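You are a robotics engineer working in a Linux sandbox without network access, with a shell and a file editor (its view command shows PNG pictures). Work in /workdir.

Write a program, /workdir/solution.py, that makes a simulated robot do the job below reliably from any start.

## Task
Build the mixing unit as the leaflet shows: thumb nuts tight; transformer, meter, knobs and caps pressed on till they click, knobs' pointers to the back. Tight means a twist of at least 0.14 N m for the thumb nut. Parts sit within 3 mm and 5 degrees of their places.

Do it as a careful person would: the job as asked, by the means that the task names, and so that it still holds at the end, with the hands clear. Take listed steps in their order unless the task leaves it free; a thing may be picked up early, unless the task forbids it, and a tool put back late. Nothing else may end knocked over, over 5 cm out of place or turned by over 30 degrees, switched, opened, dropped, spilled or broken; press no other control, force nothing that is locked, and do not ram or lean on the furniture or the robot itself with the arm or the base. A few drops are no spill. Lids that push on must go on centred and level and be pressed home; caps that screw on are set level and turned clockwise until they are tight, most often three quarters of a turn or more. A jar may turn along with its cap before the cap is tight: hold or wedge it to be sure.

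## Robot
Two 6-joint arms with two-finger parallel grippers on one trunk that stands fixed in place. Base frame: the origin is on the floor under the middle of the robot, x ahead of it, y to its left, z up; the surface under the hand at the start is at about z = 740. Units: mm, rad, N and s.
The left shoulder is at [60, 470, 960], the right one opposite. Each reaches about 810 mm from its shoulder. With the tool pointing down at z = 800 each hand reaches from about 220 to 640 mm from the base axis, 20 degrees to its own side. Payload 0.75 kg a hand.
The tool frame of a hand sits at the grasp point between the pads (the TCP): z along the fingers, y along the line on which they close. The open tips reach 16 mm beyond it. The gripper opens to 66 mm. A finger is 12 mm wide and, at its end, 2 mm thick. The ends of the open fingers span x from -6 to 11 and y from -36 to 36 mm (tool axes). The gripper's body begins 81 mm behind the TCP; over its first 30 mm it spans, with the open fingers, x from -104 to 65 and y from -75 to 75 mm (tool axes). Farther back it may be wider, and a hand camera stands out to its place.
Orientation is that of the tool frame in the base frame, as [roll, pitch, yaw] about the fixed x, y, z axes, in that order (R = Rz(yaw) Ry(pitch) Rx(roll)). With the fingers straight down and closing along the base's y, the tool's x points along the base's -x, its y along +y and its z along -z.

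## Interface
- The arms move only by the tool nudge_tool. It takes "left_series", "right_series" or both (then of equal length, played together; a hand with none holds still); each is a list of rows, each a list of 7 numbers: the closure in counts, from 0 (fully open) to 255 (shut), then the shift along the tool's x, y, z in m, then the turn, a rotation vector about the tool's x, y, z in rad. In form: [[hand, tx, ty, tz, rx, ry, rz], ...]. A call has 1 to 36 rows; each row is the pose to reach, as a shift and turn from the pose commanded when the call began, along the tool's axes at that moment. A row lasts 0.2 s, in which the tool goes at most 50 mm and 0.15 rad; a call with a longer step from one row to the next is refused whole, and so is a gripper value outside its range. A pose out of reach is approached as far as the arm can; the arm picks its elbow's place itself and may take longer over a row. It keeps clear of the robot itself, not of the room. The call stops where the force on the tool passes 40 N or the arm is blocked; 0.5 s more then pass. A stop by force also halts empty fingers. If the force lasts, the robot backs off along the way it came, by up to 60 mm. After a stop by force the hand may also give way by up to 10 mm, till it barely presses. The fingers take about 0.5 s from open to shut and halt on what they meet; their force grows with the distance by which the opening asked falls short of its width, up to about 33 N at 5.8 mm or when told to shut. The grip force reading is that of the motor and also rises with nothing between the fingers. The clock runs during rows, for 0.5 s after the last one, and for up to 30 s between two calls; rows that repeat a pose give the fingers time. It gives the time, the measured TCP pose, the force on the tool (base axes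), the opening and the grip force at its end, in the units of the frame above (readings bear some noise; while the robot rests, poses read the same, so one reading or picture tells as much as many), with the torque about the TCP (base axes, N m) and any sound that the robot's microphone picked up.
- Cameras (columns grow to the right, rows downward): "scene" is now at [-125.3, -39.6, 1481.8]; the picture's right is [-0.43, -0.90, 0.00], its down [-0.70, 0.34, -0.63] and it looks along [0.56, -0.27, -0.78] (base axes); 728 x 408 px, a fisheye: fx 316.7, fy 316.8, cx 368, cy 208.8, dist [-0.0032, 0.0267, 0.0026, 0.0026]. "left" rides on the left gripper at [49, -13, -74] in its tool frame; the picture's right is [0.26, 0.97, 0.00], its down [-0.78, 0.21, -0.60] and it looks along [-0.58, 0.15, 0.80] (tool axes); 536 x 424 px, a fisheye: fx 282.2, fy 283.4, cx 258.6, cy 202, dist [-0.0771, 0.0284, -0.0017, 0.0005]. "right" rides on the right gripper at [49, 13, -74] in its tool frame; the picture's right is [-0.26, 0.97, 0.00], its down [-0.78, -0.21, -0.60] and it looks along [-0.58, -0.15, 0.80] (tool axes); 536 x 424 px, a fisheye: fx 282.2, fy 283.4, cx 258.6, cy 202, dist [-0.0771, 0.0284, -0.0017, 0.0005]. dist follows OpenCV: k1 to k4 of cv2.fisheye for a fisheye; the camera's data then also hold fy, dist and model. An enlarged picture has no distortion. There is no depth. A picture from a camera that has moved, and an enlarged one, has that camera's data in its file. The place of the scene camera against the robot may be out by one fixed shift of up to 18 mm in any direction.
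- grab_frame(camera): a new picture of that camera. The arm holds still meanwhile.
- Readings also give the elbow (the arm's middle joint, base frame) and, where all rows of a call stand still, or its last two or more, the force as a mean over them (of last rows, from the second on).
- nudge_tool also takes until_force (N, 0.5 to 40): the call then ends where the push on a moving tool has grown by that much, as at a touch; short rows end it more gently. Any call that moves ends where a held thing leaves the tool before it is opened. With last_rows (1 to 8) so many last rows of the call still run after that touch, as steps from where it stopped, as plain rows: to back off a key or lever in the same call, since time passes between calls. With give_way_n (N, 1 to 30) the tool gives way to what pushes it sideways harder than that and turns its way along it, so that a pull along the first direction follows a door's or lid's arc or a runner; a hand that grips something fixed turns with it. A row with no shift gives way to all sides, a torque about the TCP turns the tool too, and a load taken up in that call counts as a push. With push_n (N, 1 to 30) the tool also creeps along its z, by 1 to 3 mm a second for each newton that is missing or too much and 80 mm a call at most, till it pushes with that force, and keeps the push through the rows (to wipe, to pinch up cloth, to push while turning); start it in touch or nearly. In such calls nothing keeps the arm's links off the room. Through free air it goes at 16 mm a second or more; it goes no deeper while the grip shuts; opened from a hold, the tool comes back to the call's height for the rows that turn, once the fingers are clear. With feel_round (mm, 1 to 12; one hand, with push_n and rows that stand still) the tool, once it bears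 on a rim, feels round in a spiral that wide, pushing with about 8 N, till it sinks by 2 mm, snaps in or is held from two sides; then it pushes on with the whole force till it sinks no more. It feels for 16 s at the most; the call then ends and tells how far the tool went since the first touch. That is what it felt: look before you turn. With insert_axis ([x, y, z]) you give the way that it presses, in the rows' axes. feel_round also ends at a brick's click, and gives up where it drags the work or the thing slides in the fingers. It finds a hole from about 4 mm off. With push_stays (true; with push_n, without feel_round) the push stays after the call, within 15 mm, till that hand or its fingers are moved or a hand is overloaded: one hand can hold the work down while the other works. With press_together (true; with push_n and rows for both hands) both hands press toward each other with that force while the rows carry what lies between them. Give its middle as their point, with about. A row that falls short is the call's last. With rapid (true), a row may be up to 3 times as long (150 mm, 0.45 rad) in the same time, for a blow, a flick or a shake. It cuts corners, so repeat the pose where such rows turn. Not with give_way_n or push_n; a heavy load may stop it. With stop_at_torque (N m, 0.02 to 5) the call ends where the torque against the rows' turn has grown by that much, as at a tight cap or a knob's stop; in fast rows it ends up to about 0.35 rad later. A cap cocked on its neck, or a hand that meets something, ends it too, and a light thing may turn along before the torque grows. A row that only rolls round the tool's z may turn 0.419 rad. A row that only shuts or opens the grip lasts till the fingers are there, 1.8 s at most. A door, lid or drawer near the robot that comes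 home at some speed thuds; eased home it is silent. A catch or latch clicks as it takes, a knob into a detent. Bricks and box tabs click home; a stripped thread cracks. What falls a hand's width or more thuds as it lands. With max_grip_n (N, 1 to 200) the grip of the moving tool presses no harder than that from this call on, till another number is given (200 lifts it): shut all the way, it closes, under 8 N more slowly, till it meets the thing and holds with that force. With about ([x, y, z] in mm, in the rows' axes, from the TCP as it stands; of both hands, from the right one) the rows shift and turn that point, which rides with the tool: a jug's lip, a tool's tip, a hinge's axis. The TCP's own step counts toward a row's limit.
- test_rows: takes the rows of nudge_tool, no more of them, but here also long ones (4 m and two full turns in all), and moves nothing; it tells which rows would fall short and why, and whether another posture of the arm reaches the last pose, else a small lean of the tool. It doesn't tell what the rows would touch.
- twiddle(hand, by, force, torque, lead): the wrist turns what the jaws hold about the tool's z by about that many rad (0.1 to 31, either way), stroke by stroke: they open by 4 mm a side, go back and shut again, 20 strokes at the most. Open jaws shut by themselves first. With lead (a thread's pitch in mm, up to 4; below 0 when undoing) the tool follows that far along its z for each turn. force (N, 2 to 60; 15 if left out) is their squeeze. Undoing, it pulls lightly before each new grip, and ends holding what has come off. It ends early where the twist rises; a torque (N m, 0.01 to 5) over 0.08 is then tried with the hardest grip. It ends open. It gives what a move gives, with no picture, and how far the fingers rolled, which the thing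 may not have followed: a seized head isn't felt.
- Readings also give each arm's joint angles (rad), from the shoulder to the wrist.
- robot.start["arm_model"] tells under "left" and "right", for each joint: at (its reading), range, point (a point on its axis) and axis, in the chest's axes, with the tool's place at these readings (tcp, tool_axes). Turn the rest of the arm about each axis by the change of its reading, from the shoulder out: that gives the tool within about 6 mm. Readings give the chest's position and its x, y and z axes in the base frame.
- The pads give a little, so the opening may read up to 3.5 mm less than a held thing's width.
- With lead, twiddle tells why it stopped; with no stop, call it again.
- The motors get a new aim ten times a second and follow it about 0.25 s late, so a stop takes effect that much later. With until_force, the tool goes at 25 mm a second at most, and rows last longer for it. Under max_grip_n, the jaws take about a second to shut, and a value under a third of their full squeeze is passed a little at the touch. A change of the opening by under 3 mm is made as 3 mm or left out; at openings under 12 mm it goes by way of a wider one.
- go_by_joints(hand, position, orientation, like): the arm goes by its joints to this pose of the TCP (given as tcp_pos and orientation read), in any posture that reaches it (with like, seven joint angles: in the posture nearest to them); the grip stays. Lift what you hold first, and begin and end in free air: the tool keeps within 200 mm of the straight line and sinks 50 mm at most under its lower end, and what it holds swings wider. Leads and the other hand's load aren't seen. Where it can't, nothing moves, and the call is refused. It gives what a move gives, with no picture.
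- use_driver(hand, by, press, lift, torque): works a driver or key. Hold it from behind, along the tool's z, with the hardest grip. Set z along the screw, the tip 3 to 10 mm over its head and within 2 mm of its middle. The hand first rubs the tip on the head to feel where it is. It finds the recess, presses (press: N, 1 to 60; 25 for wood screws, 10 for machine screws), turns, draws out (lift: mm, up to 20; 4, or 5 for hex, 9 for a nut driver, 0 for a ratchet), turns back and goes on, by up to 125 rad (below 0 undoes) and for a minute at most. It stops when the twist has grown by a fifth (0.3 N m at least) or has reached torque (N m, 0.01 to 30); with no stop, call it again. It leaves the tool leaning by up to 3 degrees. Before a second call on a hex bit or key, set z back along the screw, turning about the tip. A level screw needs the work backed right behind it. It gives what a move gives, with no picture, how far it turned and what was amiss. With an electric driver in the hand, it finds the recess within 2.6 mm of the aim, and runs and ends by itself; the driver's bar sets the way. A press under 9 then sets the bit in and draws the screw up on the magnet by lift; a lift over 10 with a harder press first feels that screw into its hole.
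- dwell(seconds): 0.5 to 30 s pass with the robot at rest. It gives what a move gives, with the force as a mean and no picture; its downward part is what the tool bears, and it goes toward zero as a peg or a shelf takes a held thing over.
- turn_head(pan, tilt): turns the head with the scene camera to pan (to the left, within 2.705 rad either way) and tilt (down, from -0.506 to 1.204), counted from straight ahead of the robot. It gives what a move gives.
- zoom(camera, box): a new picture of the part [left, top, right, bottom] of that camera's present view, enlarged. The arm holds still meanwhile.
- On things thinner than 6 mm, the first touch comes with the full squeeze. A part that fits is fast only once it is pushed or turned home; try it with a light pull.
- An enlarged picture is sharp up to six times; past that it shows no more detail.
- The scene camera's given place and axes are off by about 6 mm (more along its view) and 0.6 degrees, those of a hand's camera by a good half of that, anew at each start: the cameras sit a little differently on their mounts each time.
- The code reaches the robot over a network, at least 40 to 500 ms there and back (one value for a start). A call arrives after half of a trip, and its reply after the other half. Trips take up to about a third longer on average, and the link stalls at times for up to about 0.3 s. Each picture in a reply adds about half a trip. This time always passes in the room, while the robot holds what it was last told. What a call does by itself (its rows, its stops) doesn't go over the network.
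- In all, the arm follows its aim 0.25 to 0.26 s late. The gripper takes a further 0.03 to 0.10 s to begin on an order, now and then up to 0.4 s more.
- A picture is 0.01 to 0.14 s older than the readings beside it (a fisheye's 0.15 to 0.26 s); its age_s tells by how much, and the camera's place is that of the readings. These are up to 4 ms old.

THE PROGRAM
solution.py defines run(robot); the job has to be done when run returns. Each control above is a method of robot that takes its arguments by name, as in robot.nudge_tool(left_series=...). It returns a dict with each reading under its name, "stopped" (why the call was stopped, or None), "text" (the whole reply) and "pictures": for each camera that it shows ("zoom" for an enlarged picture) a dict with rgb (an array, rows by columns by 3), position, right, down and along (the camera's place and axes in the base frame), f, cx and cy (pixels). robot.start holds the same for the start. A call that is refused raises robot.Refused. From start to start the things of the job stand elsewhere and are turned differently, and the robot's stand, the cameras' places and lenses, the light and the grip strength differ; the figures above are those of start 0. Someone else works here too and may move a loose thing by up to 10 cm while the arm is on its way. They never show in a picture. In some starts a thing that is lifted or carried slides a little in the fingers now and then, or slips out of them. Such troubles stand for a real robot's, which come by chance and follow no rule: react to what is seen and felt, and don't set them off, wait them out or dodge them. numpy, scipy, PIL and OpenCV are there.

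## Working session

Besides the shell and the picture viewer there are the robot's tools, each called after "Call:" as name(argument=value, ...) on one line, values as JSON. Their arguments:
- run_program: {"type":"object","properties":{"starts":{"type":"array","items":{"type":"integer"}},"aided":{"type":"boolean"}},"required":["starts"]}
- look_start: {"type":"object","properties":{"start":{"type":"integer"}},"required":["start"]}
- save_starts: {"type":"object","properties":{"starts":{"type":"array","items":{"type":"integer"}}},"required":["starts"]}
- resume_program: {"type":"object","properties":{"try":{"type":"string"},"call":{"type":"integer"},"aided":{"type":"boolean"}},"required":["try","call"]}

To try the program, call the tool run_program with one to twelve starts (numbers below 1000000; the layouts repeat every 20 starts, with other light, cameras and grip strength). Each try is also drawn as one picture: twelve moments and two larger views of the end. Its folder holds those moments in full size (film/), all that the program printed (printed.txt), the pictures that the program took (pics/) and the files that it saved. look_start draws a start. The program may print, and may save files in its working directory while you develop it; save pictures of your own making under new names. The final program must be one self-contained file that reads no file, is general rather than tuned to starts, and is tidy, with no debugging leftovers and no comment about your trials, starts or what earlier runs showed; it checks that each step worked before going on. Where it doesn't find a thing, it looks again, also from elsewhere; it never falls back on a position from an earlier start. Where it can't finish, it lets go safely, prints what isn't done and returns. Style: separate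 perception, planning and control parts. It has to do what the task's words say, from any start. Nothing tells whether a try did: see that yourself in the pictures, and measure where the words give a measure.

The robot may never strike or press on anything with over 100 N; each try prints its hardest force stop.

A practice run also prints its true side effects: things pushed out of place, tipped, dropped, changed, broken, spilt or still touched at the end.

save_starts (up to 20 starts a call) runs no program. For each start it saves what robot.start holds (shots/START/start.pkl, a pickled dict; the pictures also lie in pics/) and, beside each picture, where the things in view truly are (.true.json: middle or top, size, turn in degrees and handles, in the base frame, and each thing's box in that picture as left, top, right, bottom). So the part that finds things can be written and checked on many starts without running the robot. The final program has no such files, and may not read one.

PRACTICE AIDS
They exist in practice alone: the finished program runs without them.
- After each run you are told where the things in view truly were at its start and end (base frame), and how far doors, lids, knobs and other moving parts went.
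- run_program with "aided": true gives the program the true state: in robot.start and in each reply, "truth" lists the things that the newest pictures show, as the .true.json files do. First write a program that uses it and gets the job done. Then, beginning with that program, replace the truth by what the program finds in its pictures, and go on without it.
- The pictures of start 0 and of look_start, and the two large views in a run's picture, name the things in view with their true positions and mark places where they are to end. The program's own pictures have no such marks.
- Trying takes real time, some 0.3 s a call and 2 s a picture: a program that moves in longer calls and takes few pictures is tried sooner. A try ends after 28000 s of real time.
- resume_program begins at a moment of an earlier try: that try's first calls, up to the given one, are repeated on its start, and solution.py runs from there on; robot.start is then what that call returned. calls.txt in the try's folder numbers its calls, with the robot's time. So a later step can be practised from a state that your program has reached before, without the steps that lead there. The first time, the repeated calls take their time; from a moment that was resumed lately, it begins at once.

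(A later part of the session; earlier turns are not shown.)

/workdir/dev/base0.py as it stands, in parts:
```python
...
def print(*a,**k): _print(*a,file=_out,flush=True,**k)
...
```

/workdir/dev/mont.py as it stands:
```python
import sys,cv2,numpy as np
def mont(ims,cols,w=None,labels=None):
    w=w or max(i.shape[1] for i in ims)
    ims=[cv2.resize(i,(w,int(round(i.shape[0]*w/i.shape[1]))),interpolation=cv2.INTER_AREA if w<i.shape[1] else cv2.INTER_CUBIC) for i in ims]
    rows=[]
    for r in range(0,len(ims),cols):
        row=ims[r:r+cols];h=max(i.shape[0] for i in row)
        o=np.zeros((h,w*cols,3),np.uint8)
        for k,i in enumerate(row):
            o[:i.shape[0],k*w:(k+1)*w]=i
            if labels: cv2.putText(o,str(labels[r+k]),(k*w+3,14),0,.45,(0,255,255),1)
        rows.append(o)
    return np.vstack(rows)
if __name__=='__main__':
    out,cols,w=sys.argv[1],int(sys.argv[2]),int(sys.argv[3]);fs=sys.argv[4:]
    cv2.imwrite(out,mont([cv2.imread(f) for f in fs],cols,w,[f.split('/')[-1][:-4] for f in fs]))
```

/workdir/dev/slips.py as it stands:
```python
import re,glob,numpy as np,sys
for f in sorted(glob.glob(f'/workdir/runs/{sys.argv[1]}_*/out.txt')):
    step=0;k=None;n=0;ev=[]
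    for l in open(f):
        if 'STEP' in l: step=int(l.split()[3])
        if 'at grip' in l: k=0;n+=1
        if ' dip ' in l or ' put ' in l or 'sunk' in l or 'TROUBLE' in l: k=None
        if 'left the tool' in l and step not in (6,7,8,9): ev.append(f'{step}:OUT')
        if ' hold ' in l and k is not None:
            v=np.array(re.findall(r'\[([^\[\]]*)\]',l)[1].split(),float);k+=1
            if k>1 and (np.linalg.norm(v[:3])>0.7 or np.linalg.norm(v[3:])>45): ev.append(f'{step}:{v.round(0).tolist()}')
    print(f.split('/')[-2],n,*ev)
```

```bash
cd /workdir; cat src/l_grips.py; cat src/p_job.py
```

```text
# =====================================================================================
# Planning: how to hold a thing, where to put it down, and from where to look at it
# =====================================================================================

HOVER, FINGER_GAP = 38.0, 9.0
UPRIGHT_LEANS = np.array([0, 12, -12, 24, -24, 34]) * DEG
TURNING_LEANS = np.outer([1, -1], [0, 12, 24, 34, 42, 49, 56, 64, 75, 90, 110, 130, 150, 180]).ravel()[1:-1] * DEG
FINE_LEANS = np.arange(-54, 55, 6) * DEG
Plan = namedtuple("Plan", "cost hand grip goal")


class Grip:
    """The pose G of the tool in the frame of the thing that it holds, the pose in which it comes to it, and the width.

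    The fingers come so many spare mm wider than that, and sink by so much more before they shut. Its rests are the
    turns in which the thing may be put down, each with a cost: upright, so near to it that it tips up, or lying.
    """

    spares, sink = (13, 8), 0.0

    def __init__(self, point, yaw, lean, width, cost=0.0, depth=0.0):
        R = tool_axes(yaw, lean, yaw)
        self.G = self.coming = pose(R, point + R[:, 2] * depth - R @ PAD)
        self.width, self.cost = width, cost
        self.rests = [(rz(yaw) @ ry(tilt * DEG) @ rz(-yaw), cost)
                      for tilt, cost in ((0, 0), (14, 0.2), (-14, 0.2), (90, 4), (-90, 4))]
        self.opening = None

    def slanted(self, turn, cost):
        """The same grip for fingers that come turned by this rotation vector, and square the thing as they close."""
        other = copy.copy(self)
        other.coming, other.cost = turned(self.G, rot(turn), apply(self.G, PAD)), self.cost + cost
        return other

    def variants(self, up):
        """The grip itself and, where its fingers would close aslant, one that comes more level."""
        yield self
        line = self.G[:3, 1]
        if 4 * DEG < abs(np.arcsin(line @ up)) < 30 * DEG:
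            yield self.slanted(unit(np.cross(up, line)) * np.clip(np.arcsin(line @ up), -13 * DEG, 13 * DEG), 0.4)


def board_grips(for_seating):
    """Grips on flat bodies nearly level with the board's middle, across which it can't swing."""
    bodies = [((*MASTER_AT, 5.5), 15.7)] if for_seating else [((-14, y, 6.5), 11.7) for y in CHANNELS.values()]
    for point, width in bodies:
        for lean in np.arange(-32, 37, 4) * DEG:
            for yaw in (0, np.pi):
                yield Grip(point + EZ * 4 * abs(lean), yaw, lean, width)


def panel_grips(for_seating):
    """Grips with the tips down on the plate, on a handle's front leg, which leans flat against the lower finger."""
    side = -1 if for_seating else 1
    for lean, cost in ((10, 0.0), (0, 0.15), (20, 0.15), (-10, 0.4)):
        grip = Grip(np.array([-32.5, 117 * side, 7.5]), 0.0, lean * DEG, 8.0, cost)
        grip.G = grip.coming = turned(grip.G, rx(-side * TAPER), apply(grip.G, PAD))
        grip.spares, grip.sink = (9,), 6.0
        yield grip


def shoving_poses(case, way):
    """Poses of the open fingers 12 mm short of a wall of the case, first those that don't wedge on its rim."""
    half = abs(way[:2]) @ case.size / 2
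    pulls = [(half - 3, -11), (half - 3, 0), *((-half, lean) for lean in (-11, 0, 12, 24, 36))]
    pushes = [(-half, lean) for lean in (20, 30, 10, 38, 46)]
    yaw, options = (0.0, pulls) if way[0] < 0 else (heading(way), pushes)
    for wall, lean in options:
        poses = (Grip(way * (wall - back) + EZ * 32, yaw, lean * DEG, 0.0).G for back in range(12, 50))
        yield from islice((P for P in poses if finger_room(P, FULL_OPENING, [(case.shape, np.eye(4))]) > 11), 1)


def part_grips(part, leans):
    """Grips on the sides of a part, leaning about the line on which the fingers close.

    A knob has twenty flats, and a corner at its pointer. Held by the corners it would turn in the fingers.
    """
    kind = part.kind
    first = 9 * DEG if part.period else heading(part.T[2, :3])
    spins = first + np.arange(0, 360, (9 if part.tilt > STEEP else 18) if kind.is_round else 90) * DEG
    deepest = min(4.0, kind.middle[2] - 5)
    for spin in spins:
        crosswise = kind.period > 0 and abs(np.cos(spin)) < 0.45
        width = kind.size[0 if crosswise else 1]
        for lean in leans:
            for less in (0, 2.2, 4.4):
                cost = 0.06 * less ** 2 + 0.25 * crosswise
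                yield from Grip(kind.middle, spin, lean, width, cost, deepest - less).variants(part.T[2, :3])


def end_grips(part):
    """Grips on the ends of a part that lies on its side, which serve to get it out of a tight place."""
    kind, up = part.kind, part.T[2, :3]
    if not kind.is_round:
        up = max((EX, -EX, EY, -EY), key=up.dot)
    for axis in (EZ, -EZ) if part.tilt > STEEP else ():
        ahead = unit(np.cross(axis, up))
        lying = pose(np.c_[ahead, axis, np.cross(ahead, axis)], EZ * kind.height / 2)
        for lean, less in grid(UPRIGHT_LEANS, [0, 3, 5.5, 7.5]):
            grip = Grip(np.zeros(3), 0.0, lean, kind.height, 0.5 + 0.03 * less ** 2, 5 - less)
            grip.G = grip.coming = lying @ grip.G
            grip.rests = [(lying[:3, :3].T, 4)]
            yield from grip.variants(part.T[2, :3])


def usual_grips(part):
    return chain(part_grips(part, TURNING_LEANS), end_grips(part))


def slanting_grips(part):
    """Grips whose fingers come aslant and tip the part as they close; they serve where no other fits."""
    for grip in chain(part_grips(part, FINE_LEANS), end_grips(part)):
        for slant in (0, 7, -7, 14, -14) if grip.coming is grip.G else ():
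            yield grip.slanted(grip.G[:3, 0] * slant * DEG, abs(slant) / 10)


def as_held(grip, T):
    """Where a thing that lay at T in the tool's frame lies once the fingers have squared it and drawn it between them."""
    point = apply(grip.G, PAD)
    T = turned(T, turn_onto(T[:3, :3] @ grip.G[:3, 1], EY), apply(T, point))
    return shifted(T, -EY * apply(T, point)[1])


def way_up(T):
    """The direction nearest to straight up in which the open fingers leave what is between them."""
    return unit(EZ - T[2, 1] * T[:3, 1])


def awkwardness(arm, poses):
    """A cost for each pose of the tool: it grows with the lean, the stretch of the arm and the turn of the wrist."""
    wrists = poses[:, :3, 3] - poses[:, :3, 2] * HAND + EZ * HOVER - arm.shoulder
    stretch = np.linalg.norm(wrists, axis=1)
    lean = np.arccos(np.clip(-poses[:, 2, 2], -1, 1))
    turn = wrap(np.arctan2(-poses[:, 0, 1], poses[:, 1, 1]) - np.arctan2(wrists[:, 1], wrists[:, 0]))
    cost = 0.2 * lean + (lean / 0.8) ** 2 + 0.03 * turn ** 2 + (np.maximum(stretch - 550, 0) / 60) ** 2
    return np.where((stretch < WRIST_REACH) & (lean < 1.0), cost, np.inf)


def can_reach_in(arm, T, opening, obstacles):
    """Whether the open hand can come down to a pose."""
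    poses = [shifted(T, way_up(T) * height) for height in (0, 12, HOVER)]
    return (all(joint_room(arm, P) > 0 for P in poses)
            and all(finger_room(P, opening, obstacles, 3) > 2.2 and arm_room(arm, P, obstacles, 11) > 10 for P in poses))


def clear_above(T, opening, obstacles):
    """The pose over a grip at which the fingers are well clear of everything."""
    poses = [shifted(T, way_up(T) * height) for height in np.arange(HOVER, 90, 8)]
    return next((P for P in poses if finger_room(P, opening, obstacles) > 13), poses[-1])


def carries(arm, start, grips, goals, around_start, around_goal):
    """The grips and goals with which the arm can take a thing from its start and leave it, the best first.

    goals gives, for a grip, the poses at which the thing may be left and their costs.
    """
    options = []
    for grip in grips:
        T = start @ grip.coming
        failures = sum(shift < 10 and turn < 0.25 for shift, turn in (gap(T, other) for other in arm.failed_grips))
        taking = grip.cost + awkwardness(arm, T[None])[0] + 2 * failures
        if np.isfinite(taking):
            poses, costs = goals(grip)
            costs = costs + taking + awkwardness(arm, poses @ grip.G)
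            options += [(costs[i], grip, poses[i]) for i in np.argsort(costs)[:60] if np.isfinite(costs[i])]
    for cost, grip, goal in sorted(options, key=lambda option: option[0]):
        if grip.opening is None:
            grip.opening = next((grip.width + spare for spare in grip.spares
                                 if can_reach_in(arm, start @ grip.coming, grip.width + spare, around_start)), 0)
        if grip.opening and can_reach_in(arm, goal @ grip.G, grip.width + FINGER_GAP, around_goal):
            yield Plan(cost, arm.name, grip, goal)


def seat_goals(seat, period):
    """A seat in each of the turns that are as good."""
    poses = np.array([seat @ pose(rz(spin)) for spin in np.arange(0, 6.28, period or 20 * DEG)])
    return lambda grip: (poses, np.zeros(len(poses)))


def footprint(fixture, T):
    """Points that cover the underside of the case, the board or the panel."""
    a, b = np.array(fixture.size) / 2
    return apply(T, grid(np.linspace(-a, a, 19), np.linspace(-b, b, 27), [5]))


def free_spots(arm, mat, things, near):
    """Clear places on the mat in easy reach of an arm, with a cost that grows as they are cramped or far from a point."""
    points = apply(mat, grid(np.arange(-145, 150, 10), np.arange(-410, 420, 10), [0]))
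    reach = np.linalg.norm((points - arm.shoulder)[:, :2], axis=1)
    points = points[(reach > 280) & (reach < 572)]
    room = np.min([shape.distance(apply(inv(T), points + EZ * 6)) for shape, T in things], 0)
    costs = np.maximum(55 - room, 0) / 40 + np.linalg.norm(points - near, axis=1) / 250
    spots = []
    for i in np.argsort(costs):
        if len(spots) < 7 and room[i] > 26 and all(norm(points[i] - other) > 35 for other, _ in spots):
            spots.append((points[i], costs[i]))
    return spots


def stands(T):
    return T[2, 2] > 0.9


def resting_goals(kind, spots):
    """A part on free spots, in each of a grip's rests."""
    def goals(grip):
        poses, costs = [], []
        for R, cost in grip.rests:
            T = pose(R, -R @ kind.middle * (1, 1, 0) - EZ * (kind.skin @ R.T)[:, 2].min())
            for spot, cramp in spots:
                poses.append(pose(p=spot) @ YAWS @ T)
                costs.append(np.full(len(YAWS), cost + cramp))
        return np.concatenate(poses), np.concatenate(costs)
    return goals


YAWS = np.array([pose(rz(yaw)) for yaw in np.arange(0, 360, 24) * DEG])


def plan_view(arm, mount, point, obstacles, screens, side=None, distance=138.0, slant=32 * DEG, through=(14, 0, 16)):
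    """A free pose from which the hand's camera sees a point at about this slant, from a given side or from any.

    It looks past the screens as far as that can be done.
    """
    poses = np.array([view_pose(mount, point, distance, tool_axes(yaw, lean * DEG, yaw + aside * DEG), through)
                      for yaw in np.arange(0, 360, 20) * DEG for lean in (0, 12, 24, 36) for aside in (0, 60, -60, 180)])
    to_eye = unit(poses[:, :3, :3] @ mount[:3, 3] + poses[:, :3, 3] - point)
    if side is None:
        off = np.arccos(to_eye[:, 2]) - slant
    else:
        off = np.arccos(np.clip(to_eye @ (unit(side * (1, 1, 0)) * np.sin(slant) + EZ * np.cos(slant)), -1, 1))
    costs = 0.5 * awkwardness(arm, poses) + 6 * off ** 2
    for i in np.flatnonzero(np.isfinite(costs)):
        costs[i] += 0.25 * (13 - distance_to(screens, point + np.outer(np.arange(26, 110, 6), to_eye[i]), 13))
    return next((poses[i] for i in np.argsort(costs)
                 if np.isfinite(costs[i]) and is_free(arm, poses[i], 50, obstacles, 15)), None)
# =====================================================================================
# The job, step by step
# =====================================================================================

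BOARD_PLACE, PANEL_PLACE = pose(p=(0, 0, BOARD_LEVEL)), pose(p=(0, 0, PANEL_LEVEL))
UPRIGHT_REACH = 573.0
FARTHEST_FORWARD, FARTHEST_RIGHT = 70.0, 70.0
TRIES = 6


class Job:
    def __init__(self, bench):
        self.bench, self.case, self.hand = bench, bench.case, bench.right
        self.troubled = False
        self.slid = np.zeros(3)
        self.mounted = {}
        self.clicked = set()

    def steps(self):
        """What is to be done, in the leaflet's order."""
        def fitting(step, seats):
            return [(f"the {seat.name} at {seat.place[:2, 3]}", partial(step, seat)) for seat in seats]

        return ([(f"the {hand.name} hand's calibration", hand.calibrate) for hand in self.bench.hands]
                + [("the board", self.seat_board)] + fitting(self.press_on, BOARD_SEATS)
                + [("the panel", self.seat_panel)] + fitting(self.screw_on, NUT_SEATS)
                + fitting(self.press_on, KNOB_SEATS + CAP_SEATS) + [("the unit's return to its place", self.push_case_back)])

    def attempt(self, step):
        """Tries a step a few times; gives whether it got done."""
        for _ in range(TRIES):
            try:
                if self.troubled:
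                    self.bench.recover()
                    self.troubled = False
                step()
                return True
            except (Trouble, self.bench.robot.Refused) as trouble:
                print(f"Trouble: {trouble}.")
                log('TROUBLE', trouble)
                self.troubled = True
        return False

    def stud_reach(self, T):
        """How far the right arm has to reach for the farthest stud of the case."""
        return np.linalg.norm((apply(T, np.c_[STUDS, np.zeros(4)]) - self.hand.arm.shoulder)[:, :2], axis=1).max()

    def slide_case(self, goal, way):
        """Has either hand slide the case along one of its axes."""
        case, start, around = self.case, self.case.T, self.bench.obstacles()
        for hand in self.bench.hands[::-1]:
            for P in shoving_poses(case, way):
                if (can_reach_in(hand.arm, start @ P, FULL_OPENING, around)
                        and can_reach_in(hand.arm, goal @ P, FULL_OPENING, around[:2])):
                    hand.shove(case, goal, way, P)
                    self.slid += (inv(start) @ case.T)[:3, 3]
                    return
        raise Trouble("the case is out of reach")

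    def draw_case_near(self, way=-EX, limit=FARTHEST_FORWARD):
        """Slides the case till the upright right hand reaches all of its studs, but not off the mat."""
        mat = self.bench.mat
        for _ in range(3):
            square = pose(mat[:3, :3], self.case.T[:3, 3])
            for needed in range(0, 200, 2):
                goal = square @ pose(p=way * needed)
                place = (inv(mat) @ goal)[:3, 3]
                if way @ place > limit or (place[0] < 22 and self.stud_reach(goal) < UPRIGHT_REACH):
                    break
            log('case needs', needed, way)
            if needed < 14:
                return
            self.slide_case(goal, way)

    def push_case_back(self):
        for axis in (EY, EX):
            if -axis @ self.slid > 15:
                self.slide_case(self.case.T @ pose(p=-axis * self.slid), axis)
        if self.slid.min() < -30:
            raise Trouble("the unit did not slide back")

    def plan_move(self, hand, fixture, grips, start, goal):
        around = self.bench.obstacles(fixture)
        return next(carries(hand.arm, start, grips, seat_goals(goal, 2 * np.pi),
                            around + [(fixture.shape, start)], around + [(fixture.shape, goal)]), None)

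    def bring_near(self, fixture, grips, plan_from, cost):
        """Has the board or the panel set down where the right hand takes it at less than this cost, if that can be done."""
        bench, options = self.bench, []
        for shift in grid(np.arange(-75, 46, 15), np.arange(-165, 106, 15), [0]):
            T = shifted(fixture.T, bench.mat[:3, :3] @ shift)
            on_mat = Ground(bench.mat).beyond_edges(T[:3, 3]).max() < -45
            if on_mat and distance_to(bench.obstacles(fixture)[:1] + bench.things(fixture), footprint(fixture, T) + EZ * 5) > 8:
                plan = plan_from(T)
                options += [(plan.cost + norm(shift) / 200, T)] if plan and plan.cost < cost else []
        moves = []
        for later, T in sorted(options, key=lambda option: option[0]):
            plans = filter(None, (self.plan_move(hand, fixture, grips(False), fixture.T, T) for hand in bench.hands))
            moves += [(later + 0.5 * plan.cost, plan) for plan in plans]
            if len(moves) > 8:
                break
        if moves:
            plan = min(moves, key=lambda move: move[0])[1]
            log('near', plan.hand, plan.goal[:2, 3] - fixture.T[:2, 3], plan.grip.G[:3, 3], angle_between(plan.grip.G[:3, 2], -EZ) / DEG)
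            self.move(fixture, plan)

    def move(self, thing, plan):
        hand = getattr(self.bench, plan.hand)
        hand.take(thing, plan.grip)
        hand.put_down(plan.goal)

    def lower_into_case(self, fixture, grips, place, entry, clearance, aside):
        """Seats the board or the panel, which meets its pegs or studs entry mm over its place."""
        def plan_from(T):
            return self.plan_move(hand, fixture, grips(True), T, self.case.T @ place)

        hand = self.hand
        self.draw_case_near()
        plan = plan_from(fixture.T)
        if not fixture.askew and (not plan or plan.cost > 1.7):
            self.bring_near(fixture, grips, plan_from, plan.cost - 0.3 if plan else np.inf)
            plan = plan_from(fixture.T)
        if not plan:
            raise Trouble(f"the {fixture.name} is out of reach")
        log('grip', plan.cost, angle_between(plan.grip.G[:3, 2], -EZ) / DEG)
        hand.take(fixture, plan.grip)
        hand.carry_to(shifted(plan.goal, aside))
        hand.sight(self.case, hand.check_hold()[0])
        hand.enter_fixture(place, entry, clearance, aside)
        hand.let_go()
        self.bench.fixtures.remove(fixture)
        self.case.shape.add(fixture.shape, place[:3, 3])
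        self.case.shape.drop_covered_edges()

    def seat_board(self):
        self.lower_into_case(self.bench.board, board_grips, BOARD_PLACE, PEG_TOP - BOARD_LEVEL, 4.5, EZ * 18)

    def seat_panel(self):
        self.lower_into_case(self.bench.panel, panel_grips, PANEL_PLACE, STUD_TOP - PANEL_LEVEL + 0.7, 9.5, np.array([15, 90, 18]))

    def plan_fit(self, part, seat, leans):
        if part.tilt > STEEP:
            return None
        goals = seat_goals(self.case.T @ seat.place, part.kind.period)
        grips = part_grips(part, leans)
        return next(carries(self.hand.arm, part.T, grips, goals, self.bench.obstacles(), self.bench.obstacles(part)), None)

    def relays(self, part, T):
        """The ways for either hand to take a part that lies at T and leave it on a free spot, the best first."""
        bench, moved = self.bench, Part(part.kind, part.colour, T)
        spots = free_spots(self.hand.arm, bench.mat, bench.things(part), moved.centre)
        around = bench.obstacles(part)
        for grips in (usual_grips, slanting_grips):
            yield from heapq.merge(*(carries(hand.arm, T, grips(moved), resting_goals(part.kind, spots),
                                             around + [(part.shape, T)], around)
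                                     for hand in bench.hands), key=lambda plan: plan.cost)

    def cost_to_stand(self, part, T):
        """What it costs to set a part upright from a pose. Less counts where there are several ways."""
        costs = [plan.cost for plan in islice(self.relays(part, T), 40) if stands(plan.goal)]
        return costs[0] + 3 / len(costs) ** 0.5 if costs else 20.0

    def plan_relay(self, part):
        """A move that leaves a part upright, or else the one after which it is best set upright."""
        plans = []
        for plan in islice(self.relays(part, part.T), 400):
            if stands(plan.goal):
                return plan
            if len(plans) < 14 and all(gap(plan.goal, other.goal)[1] > 0.6 or gap(plan.goal, other.goal)[0] > 50 for other in plans):
                plans.append(plan)
        if not plans:
            raise Trouble(f"the {part.name} is out of reach")
        return min(plans, key=lambda plan: plan.cost + self.cost_to_stand(part, plan.goal) + np.random.uniform(0, 0.3))

    def make_ready(self, seat):
        """Has a part laid anew till the right hand can take it for its seat; gives the part and the plan for that."""
        for moves in range(7):
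            part = self.bench.find(seat)
            plan = self.plan_fit(part, seat, UPRIGHT_LEANS[:None if moves else 3])
            if plan:
                return part, plan
            if self.bench.inspect_neighbours(part):
                continue
            plan = self.plan_relay(part)
            log('relay', part.name, plan.hand, round(plan.cost, 2), [round(angle_between((T @ plan.grip.G)[:3, 2], -EZ) / DEG) for T in (part.T, plan.goal)], plan.goal[:3, 3], plan.goal[2, 2])
            self.move(part, plan)
        raise Trouble(f"the {seat.name} does not come to stand within reach")

    def set_on(self, seat):
        """Fetches a part for a seat that has none yet, and sets it on."""
        hand = self.hand
        if seat in self.mounted:
            self.mounted[seat].T = self.case.T @ seat.place
            return
        part, plan = self.make_ready(seat)
        log('fit', part.name, round(plan.cost, 2), round(angle_between(plan.grip.G[:3, 2], -EZ) / DEG))
        hand.take(part, plan.grip)
        clicks = hand.arm.clicks
        hand.enter_part(seat, inv(self.case.T) @ plan.goal)
        self.mounted[seat] = part
        if hand.arm.clicks > clicks:
            self.clicked.add(seat)
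        hand.let_go()

    def look_at_seat(self, seat, expected=np.inf):
        """The pose of the part on a seat against its place. That it stands higher than expected has to show from all sides.

        One that has not clicked and can't be seen there is lost.
        """
        bench, hand, part = self.bench, self.hand, self.mounted[seat]
        middle = apply(self.case.T @ seat.place, part.kind.middle)
        views = (plan_view(hand.arm, hand.camera.mount, middle, bench.obstacles(), [], side) for side in (-EX, EY, -EY))
        here, offsets = hand.arm.tool, []
        for T in chain([here] * (norm(here[:3, 3] - middle) < 90), (T for T in views if T is not None)):
            if T is not here:
                hand.travel(T)
                hand.arm.open_to(50)
            offset = hand.look_at_mounted(part, seat)
            offsets += [] if offset is None else [offset]
            if offsets and offsets[-1][2, 3] < expected:
                break
        if offsets or seat in self.clicked:
            return min(offsets, key=lambda offset: offset[2, 3], default=np.eye(4))
        bench.parts.remove(self.mounted.pop(seat))
        bench.lost_at = middle
        raise Trouble(f"the {part.name} has not stayed on its seat")

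    def correct_pointer(self, seat, offset):
        """Turns a knob that sits on its shaft with this offset, if its pointer is not well to the back."""
        hand, knob = self.hand, self.mounted[seat]
        for _ in range(2):
            plan = abs(rotvec(offset)[2]) > 3 * DEG and self.plan_fit(knob, seat, UPRIGHT_LEANS)
            if plan:
                hand.grasp(knob, plan.grip)
                try:
                    hand.turn_pointer(hand.sight(self.case) @ seat.place)
                finally:
                    hand.let_go()
                offset = self.look_at_seat(seat)
        if abs(rotvec(offset)[2]) > 5 * DEG:
            raise Trouble(f"the {seat.name} does not point to the back")

    def join(self, seat):
        part = self.mounted[seat]
        self.bench.parts.remove(part)
        self.bench.open_seats.remove(seat)
        self.case.shape.add(part.shape, seat.place[:3, 3])

    def press_on(self, seat):
        self.draw_case_near()
        self.set_on(seat)
        if seat not in self.clicked and self.hand.press_top(self.mounted[seat], self.look_at_seat(seat)[2, 3]):
            self.clicked.add(seat)
        limit = min(seat.entry - 1, 2.5) if seat in self.clicked else 0.6
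        offset = self.look_at_seat(seat, limit)
        if offset[2, 3] > limit:
            self.clicked.discard(seat)
            raise Trouble(f"the {seat.name} has not gone home")
        if seat in KNOB_SEATS:
            self.correct_pointer(seat, offset)
        self.join(seat)

    def screw_on(self, seat):
        self.draw_case_near()
        self.draw_case_near(-EY, FARTHEST_RIGHT)
        free = 0.0 if seat in self.mounted else NUT_FREE_RUN
        self.set_on(seat)
        self.look_at_seat(seat)
        self.hand.screw_down(self.mounted[seat], free)
        if self.look_at_seat(seat, 2.5)[2, 3] > 2.5:
            raise Trouble("the thumb nut has seized before it is down")
        self.join(seat)

    def leave(self):
        """Puts down what the hands still hold, and takes them clear."""
        self.attempt(lambda: [hand.park() for hand in self.bench.hands])


def run(robot):
    robot = wrapped(robot)
    bench = Bench(robot)
    try:
        bench.survey()
    except Trouble as trouble:
        print(f"Nothing is done: {trouble}.")
        return
    carry_out(Job(bench), 0)


def carry_out(job, first):
    steps = job.steps()
    for k in range(first, len(steps)):
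        log('STEP', k, steps[k][0])
        if not job.attempt(steps[k][1]):
            print(f"Not done: {steps[k][0]} and the {len(steps) - k - 1} steps after it.")
            break
        checkpoint(f's{k}', job)
    job.leave()
    log('END', k)
```

```bash
cd /workdir; ls runs/045_start222/ov | sed -n 1,200p | tr '\n' ' ' | cut -c1-1800; echo; grep -n "PANEL\|panel" src/c_things.py | cut -c1-160
```

```text
0128_sight.jpg 0151_sight.jpg 0155_sight.jpg 0162_hold.jpg 0164_hold.jpg 0167_hold.jpg 0167_sight.jpg 0170_hold.jpg 0170_sight.jpg 0176_hold.jpg 0178_hold.jpg 0187_view.jpg 0192_view.jpg 0198_track.jpg 0206_hold.jpg 0218_view.jpg 0222_view.jpg 0227_track.jpg 0233_hold.jpg 0245_view.jpg 0253_track.jpg 0261_hold.jpg 0267_hold.jpg 0267_seat.jpg 0267_sight.jpg 0278_sight.jpg 0279_mounted.jpg 0285_view.jpg 0290_track.jpg 0298_hold.jpg 0310_view.jpg 0318_track.jpg 0326_hold.jpg 0331_hold.jpg 0331_seat.jpg 0331_sight.jpg 0346_sight.jpg 0347_mounted.jpg 0351_sight.jpg 0358_hold.jpg 0372_sight.jpg 0379_hold.jpg 0391_sight.jpg 0397_hold.jpg 0399_hold.jpg 0402_hold.jpg 0402_sight.jpg 0404_hold.jpg 0404_sight.jpg 0416_hold.jpg 0419_hold.jpg 0421_hold.jpg 0421_sight.jpg 0426_hold.jpg 0428_hold.jpg 0430_hold.jpg 0433_hold.jpg 0450_askew.jpg 0454_sight.jpg 0462_hold.jpg 0465_hold.jpg 0467_hold.jpg 0467_sight.jpg 0469_hold.jpg 0478_hold.jpg 0488_sight.jpg 0495_hold.jpg 

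20:PANEL_PATCHES = [(*METER_AT, 26.5, 34.5)] + [patch for y in CHANNELS.values() for patch in (
22:BOARD_LEVEL, PEG_TOP, PANEL_LEVEL, STUD_TOP = 11.3, 17.0, 43.0, 55.0
23:CASE_RIM, BOARD_THICKNESS, PANEL_THICKNESS = 42.3, 1.6, 2.5
45:        s.cylinder(x, y, floor, PANEL_LEVEL, 10.3, edges="ts")
46:        s.cylinder(x, y, PANEL_LEVEL, STUD_TOP - 1, 4.9, edges="ts")
91:def panel_shape():
93:    z = PANEL_THICKNESS
99:    for x, y, length, width in PANEL_PATCHES:
125:MAT, CASE, BOARD, PANEL = mat_shape(), case_shape(), board_shape(), panel_shape()
217:ON_BOARD, ON_PANEL = BOARD_LEVEL + BOARD_THICKNESS, PANEL_LEVEL + PANEL_THICKNESS
240:        s.rows = bearer.rows[(away < 45).all(1) & (bearer.rows[:, 2] > min(self.place[2, 3], ON_PANEL) + 0.3)]
246:NUT_SEATS = [Seat(NUT, None, at, ON_PANEL, STUD_TOP) for at in STUDS]
247:KNOB_SEATS = [Seat(KNOB if colour else MASTER, colour, at, ON_PANEL + 2, BOARD_LEVEL + SHAFT_TOP)
249:CAP_SEATS = [Seat(CAP, colour, (TANG_X[colour], y), ON_PANEL + 3, BOARD_LEVEL + TANG_TOP)
```

```bash
cd /workdir; o=runs/045_start222/ov; python3 dev/mont.py /tmp/r77.png 3 530 $o/0358_hold.jpg $o/0379_hold.jpg $o/0397_hold.jpg $o/0416_hold.jpg $o/0428_hold.jpg $o/0433_hold.jpg; sed -n 88,112p src/c_things.py; grep -h "STEP 5" -A 8 runs/04[235]_start*/out.txt | grep " hold " | cut -c1-100 | awk '{print}' | head -60
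```

```text
    return s


def panel_shape():
    s = Shape(2.5)
    z = PANEL_THICKNESS
    s.box(0, 0, 0, z, 180, 260, edges="t")
    for x, y in STUDS:
        s.circle(x, y, z, 5.9, facing=EZ)
    for x, y in POTS:
        s.circle(x, y, z, 10.2, facing=EZ)
    for x, y, length, width in PANEL_PATCHES:
        s.rectangle(x, y, z, length, width, facing=EZ)
    for y in (117, -117):
        s.box(0, y, 28.5, 36.5, 72, 8, edges="")
        for x in (32, -32):
            s.cylinder(x, y, z, 28.5, 8, edges="s")
    return s


def room_shape():
    """The table, the door jamb on its left and the leaning leaflet, in the frame of the mat."""
    s = Shape(1.0)
    s.box(0, 0, -500, TABLE_TOP - MAT_TOP, 2000, 2000, edges="")
    s.box(0, 0, -500, 0, *MAT_SIZE, edges="")
[419 683s]     hold 0.92 [-0.16 -0.55  0.   30.73 33.57 -0.28] 8.5
[421 685s]     hold 0.9 [ 0.05 -0.07 -0.12  0.2   2.22 -1.5 ] 8.5
[423 690s]     hold 0.96 [ 0.03 -0.04 -0.13 -0.04  8.2  -5.89] 8.5
[431 650s]     hold 0.93 [ -0.71  -0.45   0.13  11.82  27.32 -24.88] 8.2
[433 652s]     hold 0.91 [ 0.01 -0.    0.02 -0.78  1.91 -1.65] 8.2
[436 657s]     hold 0.96 [ 0.04 -0.06 -0.1  -0.36  6.36 -4.8 ] 8.2
[352 588s]     hold 0.93 [-0.28 -0.62  0.35 26.61 37.54 -6.11] 8.6
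[354 590s]     hold 0.94 [ 0.01  0.01 -0.02 -0.28  4.81 -3.53] 8.6
[356 596s]     hold 0.91 [ 0.06 -0.07 -0.11 -2.2  10.47 -7.89] 8.6
[274 531s]     hold 0.88 [-0.47 -1.21 -0.21 44.81 50.06 19.11] 8.5
[276 534s]     hold 0.93 [ 0.29  0.61  0.63  4.73  3.07 12.29] 8.5
[363 637s]     hold 0.92 [-0.83 -0.77  0.22 68.99 25.58 32.13] 8.8
[365 640s]     hold 0.91 [ 0.   -0.03  0.13  3.07  3.3   5.1 ] 9.1
[367 645s]     hold 0.94 [ 0.02 -0.02  0.01  1.29  3.33  2.68] 9.1
[363 577s]     hold 0.94 [-0.26 -0.71 -0.17 74.32 46.12 59.11] 9.0
[365 581s]     hold 0.94 [ 0.04  0.01 -0.05 -0.32  9.66  0.51] 9.0
[367 586s]     hold 0.91 [ 0.04  0.01  0.05 -2.16 12.06 -1.29] 9.0
[370 639s]     hold 0.92 [ -0.3   -0.46  -0.18  13.65  16.9  -17.41] 8.4
[372 642s]     hold 0.89 [ 0.04 -0.05 -0.03 -0.7   3.25 -1.96] 8.4
[329 567s]     hold 0.92 [ -0.08  -0.57  -0.19  10.05  46.25 -30.14] 8.4
[331 569s]     hold 0.88 [ 0.02 -0.01 -0.01 -0.32  1.34 -0.98] 8.4
[317 613s]     hold 0.93 [-0.23 -0.73  0.61 75.3  36.39 50.36] 8.8
[320 618s]     hold 0.92 [-0.   -0.03  0.12  0.73  4.25  1.22] 8.8
[323 625s]     hold 0.95 [ 0.03  0.02 -0.2   1.13  6.87 -1.02] 8.8
[339 585s]     hold 0.93 [-0.11 -0.49  0.22 20.96 42.73 -6.41] 8.4
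[341 587s]     hold 0.9 [ 0.04 -0.02 -0.03 -1.16  5.19 -4.11] 8.4
[275 582s]     hold 0.91 [-0.45 -0.69  0.38 61.97 23.38 42.67] 8.8
[277 584s]     hold 0.88 [ 0.02  0.05 -0.08  1.55  2.77 -1.49] 8.8
[353 642s]     hold 0.92 [ -0.01  -0.52   0.34  13.78  38.49 -15.28] 8.4
[355 644s]     hold 0.9 [ 0.05 -0.01 -0.12  0.62  0.81 -1.79] 8.4
[358 650s]     hold 0.95 [ 0.04 -0.05 -0.13  0.54  4.84 -3.68] 8.4
[420 894s]     hold 0.91 [-0.37 -0.87  0.82 77.97 18.03 44.94] 9.1
[422 897s]     hold 0.88 [ 0.   -0.   -0.02  1.64  4.31  0.23] 9.1
[425 903s]     hold 0.91 [ 0.06 -0.   -0.06  5.64  5.98  6.52] 9.2
[389 748s]     hold 0.93 [-1.13 -0.73  0.33 61.   35.03 15.91] 9.0
[391 750s]     hold 0.9 [-0.02 -0.01  0.08  2.95  1.31  3.79] 9.0
[317 693s]     hold 0.93 [  0.28  -0.6   -0.05  10.79  30.68 -28.04] 8.2
[319 696s]     hold 0.89 [ 0.03 -0.   -0.08  0.02  1.93 -1.38] 8.2
[321 701s]     hold 0.89 [ 0.04 -0.05 -0.19  0.58  4.9  -2.87] 8.2
[358 700s]     hold 0.92 [ -0.27  -0.11   1.98  39.82 284.31  91.03] 7.5
[394 708s]     hold 0.89 [ -0.12  -0.5    0.47  18.13  20.96 -14.56] 8.3
[396 710s]     hold 0.87 [ 0.04 -0.02 -0.04 -0.5   2.34 -1.72] 8.3
[353 696s]     hold 0.94 [-0.31 -0.48  0.16 19.15 25.65 -7.74] 8.2
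[355 699s]     hold 0.9 [ 0.04 -0.03  0.01 -0.08  2.43 -1.07] 8.2
[357 704s]     hold 0.95 [ 0.02 -0.03 -0.09  0.8   3.99 -1.97] 8.2
[393 746s]     hold 0.93 [-0.3  -0.62  0.37 44.97 40.18 15.14] 8.5
[395 748s]     hold 0.94 [-0.01  0.   -0.02  5.47  1.09  5.62] 8.8
[373 725s]     hold 0.9 [-0.21 -0.57  0.1  22.54 33.67 -5.99] 8.4
[375 728s]     hold 0.88 [ 0.05 -0.02  0.06 -1.75  5.52 -3.31] 8.4
[378 734s]     hold 0.95 [-0.   -0.08 -0.16 -0.86  6.96 -5.79] 8.4
[366 660s]     hold 0.93 [ -0.08  -0.17   1.96  70.25 251.88 110.3 ] 7.9
[310 632s]     hold 0.97 [ -0.19  -0.56  -0.15  11.09  38.48 -40.2 ] 8.4
[312 634s]     hold 0.93 [ 0.03 -0.03 -0.03 -0.36  8.23 -5.7 ] 8.4
[314 640s]     hold 0.95 [-0.01 -0.09 -0.05 -3.01 11.8  -9.67] 8.4
[363 797s]     hold 0.91 [-0.08 -0.49  0.14 26.86 27.26  0.3 ] 8.5
[365 800s]     hold 0.9 [ 0.03 -0.03 -0.07  0.87  0.92 -0.87] 8.5
[440 830s]     hold 0.95 [ -0.58  -0.47  -0.25  14.67  34.78 -21.55] 8.4
[442 833s]     hold 0.96 [ 0.06 -0.02 -0.04 -0.48  2.59 -0.83] 8.4
[445 838s]     hold 0.96 [-0.   -0.04 -0.04 -0.51  4.67 -3.44] 8.4
[352 679s]     hold 0.92 [ -0.15  -0.49  -0.26  15.99  25.81 -15.42] 8.4
```

View /tmp/r77.png

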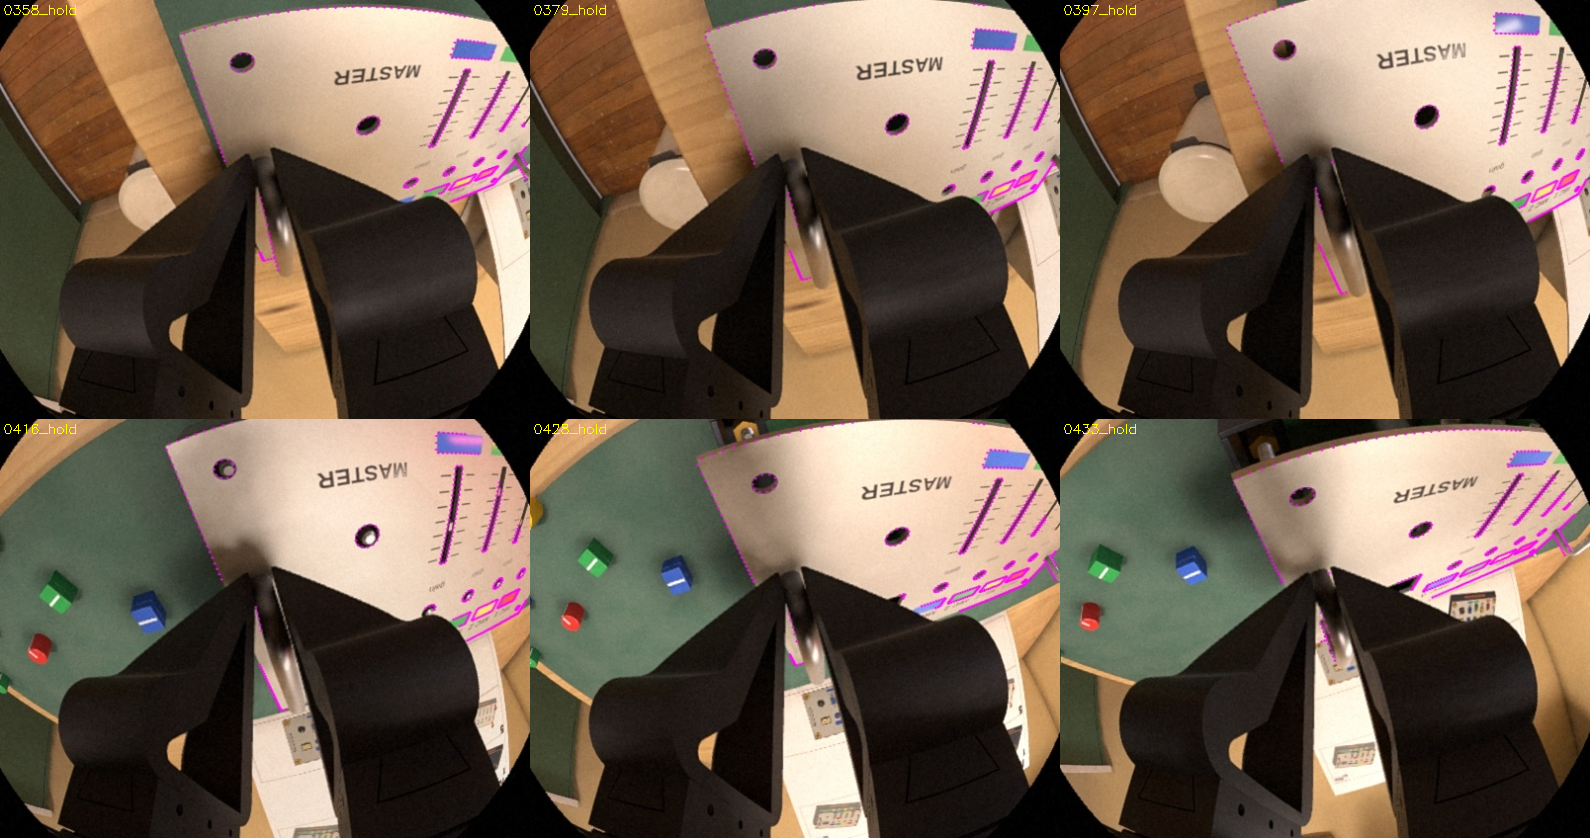

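```bash
cd /workdir; python3 dev/slips.py 045 | cut -c1-200 | head -30; for s in 222 225 231 239 242 245 246 251 255 256 259; do python3 - <<EOF
import re
t=open('runs/045_start$s/calls.txt').read()
print($s, len(t), t[:0])
EOF
done | head -2; sed -n 352,358p runs/045_start222/calls.txt | cut -c1-400; grep -n "weight" src/*.py | cut -c1-200
```

```text
045_start222 11 5:OUT 5:OUT 5:OUT 5:OUT
045_start225 24 5:[0.0, -0.0, 0.0, 23.0, 76.0, 33.0] 13:[0.0, -0.0, 0.0, 1.0, 1.0, -55.0] 16:[0.0, 0.0, -0.0, -8.0, -59.0, -10.0]
045_start231 11 5:[-1.0, 0.0, 1.0, -49.0, 55.0, 86.0] 5:OUT
045_start239 26 12:[-0.0, -0.0, 1.0, 4.0, -7.0, 0.0] 14:OUT
045_start242 24 12:[-0.0, -0.0, 0.0, 6.0, -6.0, 65.0] 16:[0.0, 0.0, 1.0, 4.0, -10.0, -11.0] 17:[0.0, 0.0, 1.0, 7.0, -3.0, 22.0]
045_start245 16 5:OUT
045_start246 23 5:[-2.0, 1.0, 2.0, -20.0, -12.0, 134.0] 5:OUT 5:[0.0, -0.0, 0.0, 2.0, 51.0, 11.0] 10:[0.0, -0.0, 0.0, 3.0, 2.0, 189.0] 11:[1.0, 0.0, 2.0, -7.0, 1.0, 7.0]
045_start251 10 3:OUT 3:[2.0, 0.0, -0.0, -13.0, -21.0, -157.0]
045_start255 14 3:OUT 3:OUT
045_start256 25
045_start259 26 12:[-0.0, -0.0, 0.0, 20.0, -74.0, -23.0]
222 11140 
225 43673 
352 613.6 s nudge_tool
353 615.3 s nudge_tool
354 616.8 s nudge_tool
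355 618.5 s nudge_tool
356 620.0 s nudge_tool
357 622.0 s nudge_tool
358 622.2 s grab_frame
src/b_shape.py:17:    def _add(self, points, tangents, facing=(0, 0, 0), radius=0.0, weight=1.0):
src/b_shape.py:19:        rows[:, :3], rows[:, 3:6], rows[:, 6:9], rows[:, 9], rows[:, 10] = points, tangents, facing, radius, weight
src/c_things.py:53:    s.rectangle(0, 0, floor, 2 * (a - wall), 2 * (b - wall), weight=0.3)
src/c_things.py:54:    s.rectangle(0, 0, 3.3, 2 * a, 2 * b, weight=0.3)
src/c_things.py:169:    s.cylinder(0, 0, 1.5, top - 1, diameter, edges="ts", weight=0.6)
src/c_things.py:170:    s.circle(0, 0, 1.5, diameter, facing=EZ, weight=0.4)
src/c_things.py:179:    s.cylinder(0, 0, top - 1, top, diameter - 2, edges="t", weight=0.7)
src/c_things.py:181:    s.rectangle((r - 1) / 2, 0, top + 0.3, r - 1, 2.2, facing=EZ, weight=2.0)
src/c_things.py:191:    s.rectangle(0, 0, 9.8, length, 15, weight=0.6)
src/c_things.py:193:    s.rectangle(0, 0, top + 0.2, 2.1, 13, facing=EZ, weight=2.0)
src/c_things.py:194:    s.rectangle(0, 0, 0, 7.2, 3.5, facing=-EZ, weight=0.5)
src/c_things.py:202:    s.rectangle(0, 0, top - 0.4, depth, 31.4, weight=0.5)
src/c_things.py:203:    s.rectangle(2, 0, top + 0.1, 16.6, 28.9, facing=EZ, weight=2.0)
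src/c_things.py:280:        s.line(at(9.09, 17.97), at(18.3, -30), facing=inward, weight=0.3)
src/c_things.py:281:        s.line(at(9.09, 17.97, 1.57), at(15.54, -15.6, 13.35), weight=0.5)
src/d_vision.py:136:        self.weights = shape.rows[self.index, 10]
src/d_vision.py:161:        """Distance from each point to the edge that suits it best, and its robust weight."""
src/d_vision.py:180:        return (self.picture.crests[layer, y, x] / 255 - CHANCE) @ (self.weights * self.lengths)
src/d_vision.py:214:                w = merit * o.weights / (0.6 * scale) ** 2
src/d_vision.py:220:    weights = np.concatenate([o.weights for o in outlines])
src/d_vision.py:221:    return Fit(T, float(merit @ weights / weights.sum()), len(merit), np.linalg.inv(H))
src/f_kinematics.py:52:    def weight_levers(self, q):
src/f_kinematics.py:53:        """About the torque, in N m, that the arm's own weight puts on each joint."""
src/f_kinematics.py:72:        T = self.linkage.forward(q + offsets + sag * self.linkage.weight_levers(q)) @ pose(rot(hand[3:]), hand[:3])
src/g_cameras.py:85:        weights = [np.linalg.inv(f.covariance) for f in fits]
src/g_cameras.py:86:        mean = np.linalg.solve(sum(weights), sum(w @ difference(f.T @ pose(p=eye), pose(p=eye))
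src/g_cameras.py:87:                                                 for w, f in zip(weights, fits)))
src/h_control.py:136:            weights = np.diag([1, 1, 0.35 if for_dip else 0.6, lever / 2, lever / 2, lever])
src/h_control.py:137:            weights[:2, 2] = -J[:2, 1] / J[2, 1] * for_dip
src/h_control.py:138:            wanted = weights @ difference(T @ pose(p=point), self.tool @ pose(p=point))
src/h_control.py:141:                A = weights @ J * used
src/i_survey.py:18:    def __init__(self, name, shape, size, rim, weight, sure):
src/i_survey.py:19:        self.name, self.shape, self.size, self.rim, self.weight, self.sure = name, shape, size, rim, weight, sure
src/j_parts.py:171:    worth = (1 - CHANCE) * found * np.maximum(outline.weights, 1) - CHANCE * (1 - found) * outline.weights
src/n_hand.py:188:            self.arm.load = (self.hold[:3, 3], -thing.weight * EZ)Exception ignored on flushing sys.stdout:
BrokenPipeError: [Errno 32] Broken pipe
Exception ignored on flushing sys.stdout:
BrokenPipeError: [Errno 32] Broken pipe
Exception ignored on flushing sys.stdout:
BrokenPipeError: [Errno 32] Broken pipe
Exception ignored on flushing sys.stdout:
BrokenPipeError: [Errno 32] Broken pipe
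Exception ignored on flushing sys.stdout:
BrokenPipeError: [Errno 32] Broken pipe
Exception ignored on flushing sys.stdout:
BrokenPipeError: [Errno 32] Broken pipe
Exception ignored on flushing sys.stdout:
BrokenPipeError: [Errno 32] Broken pipe
Exception ignored on flushing sys.stdout:
BrokenPipeError: [Errno 32] Broken pipe
Exception ignored on flushing sys.stdout:
BrokenPipeError: [Errno 32] Broken pipe
```

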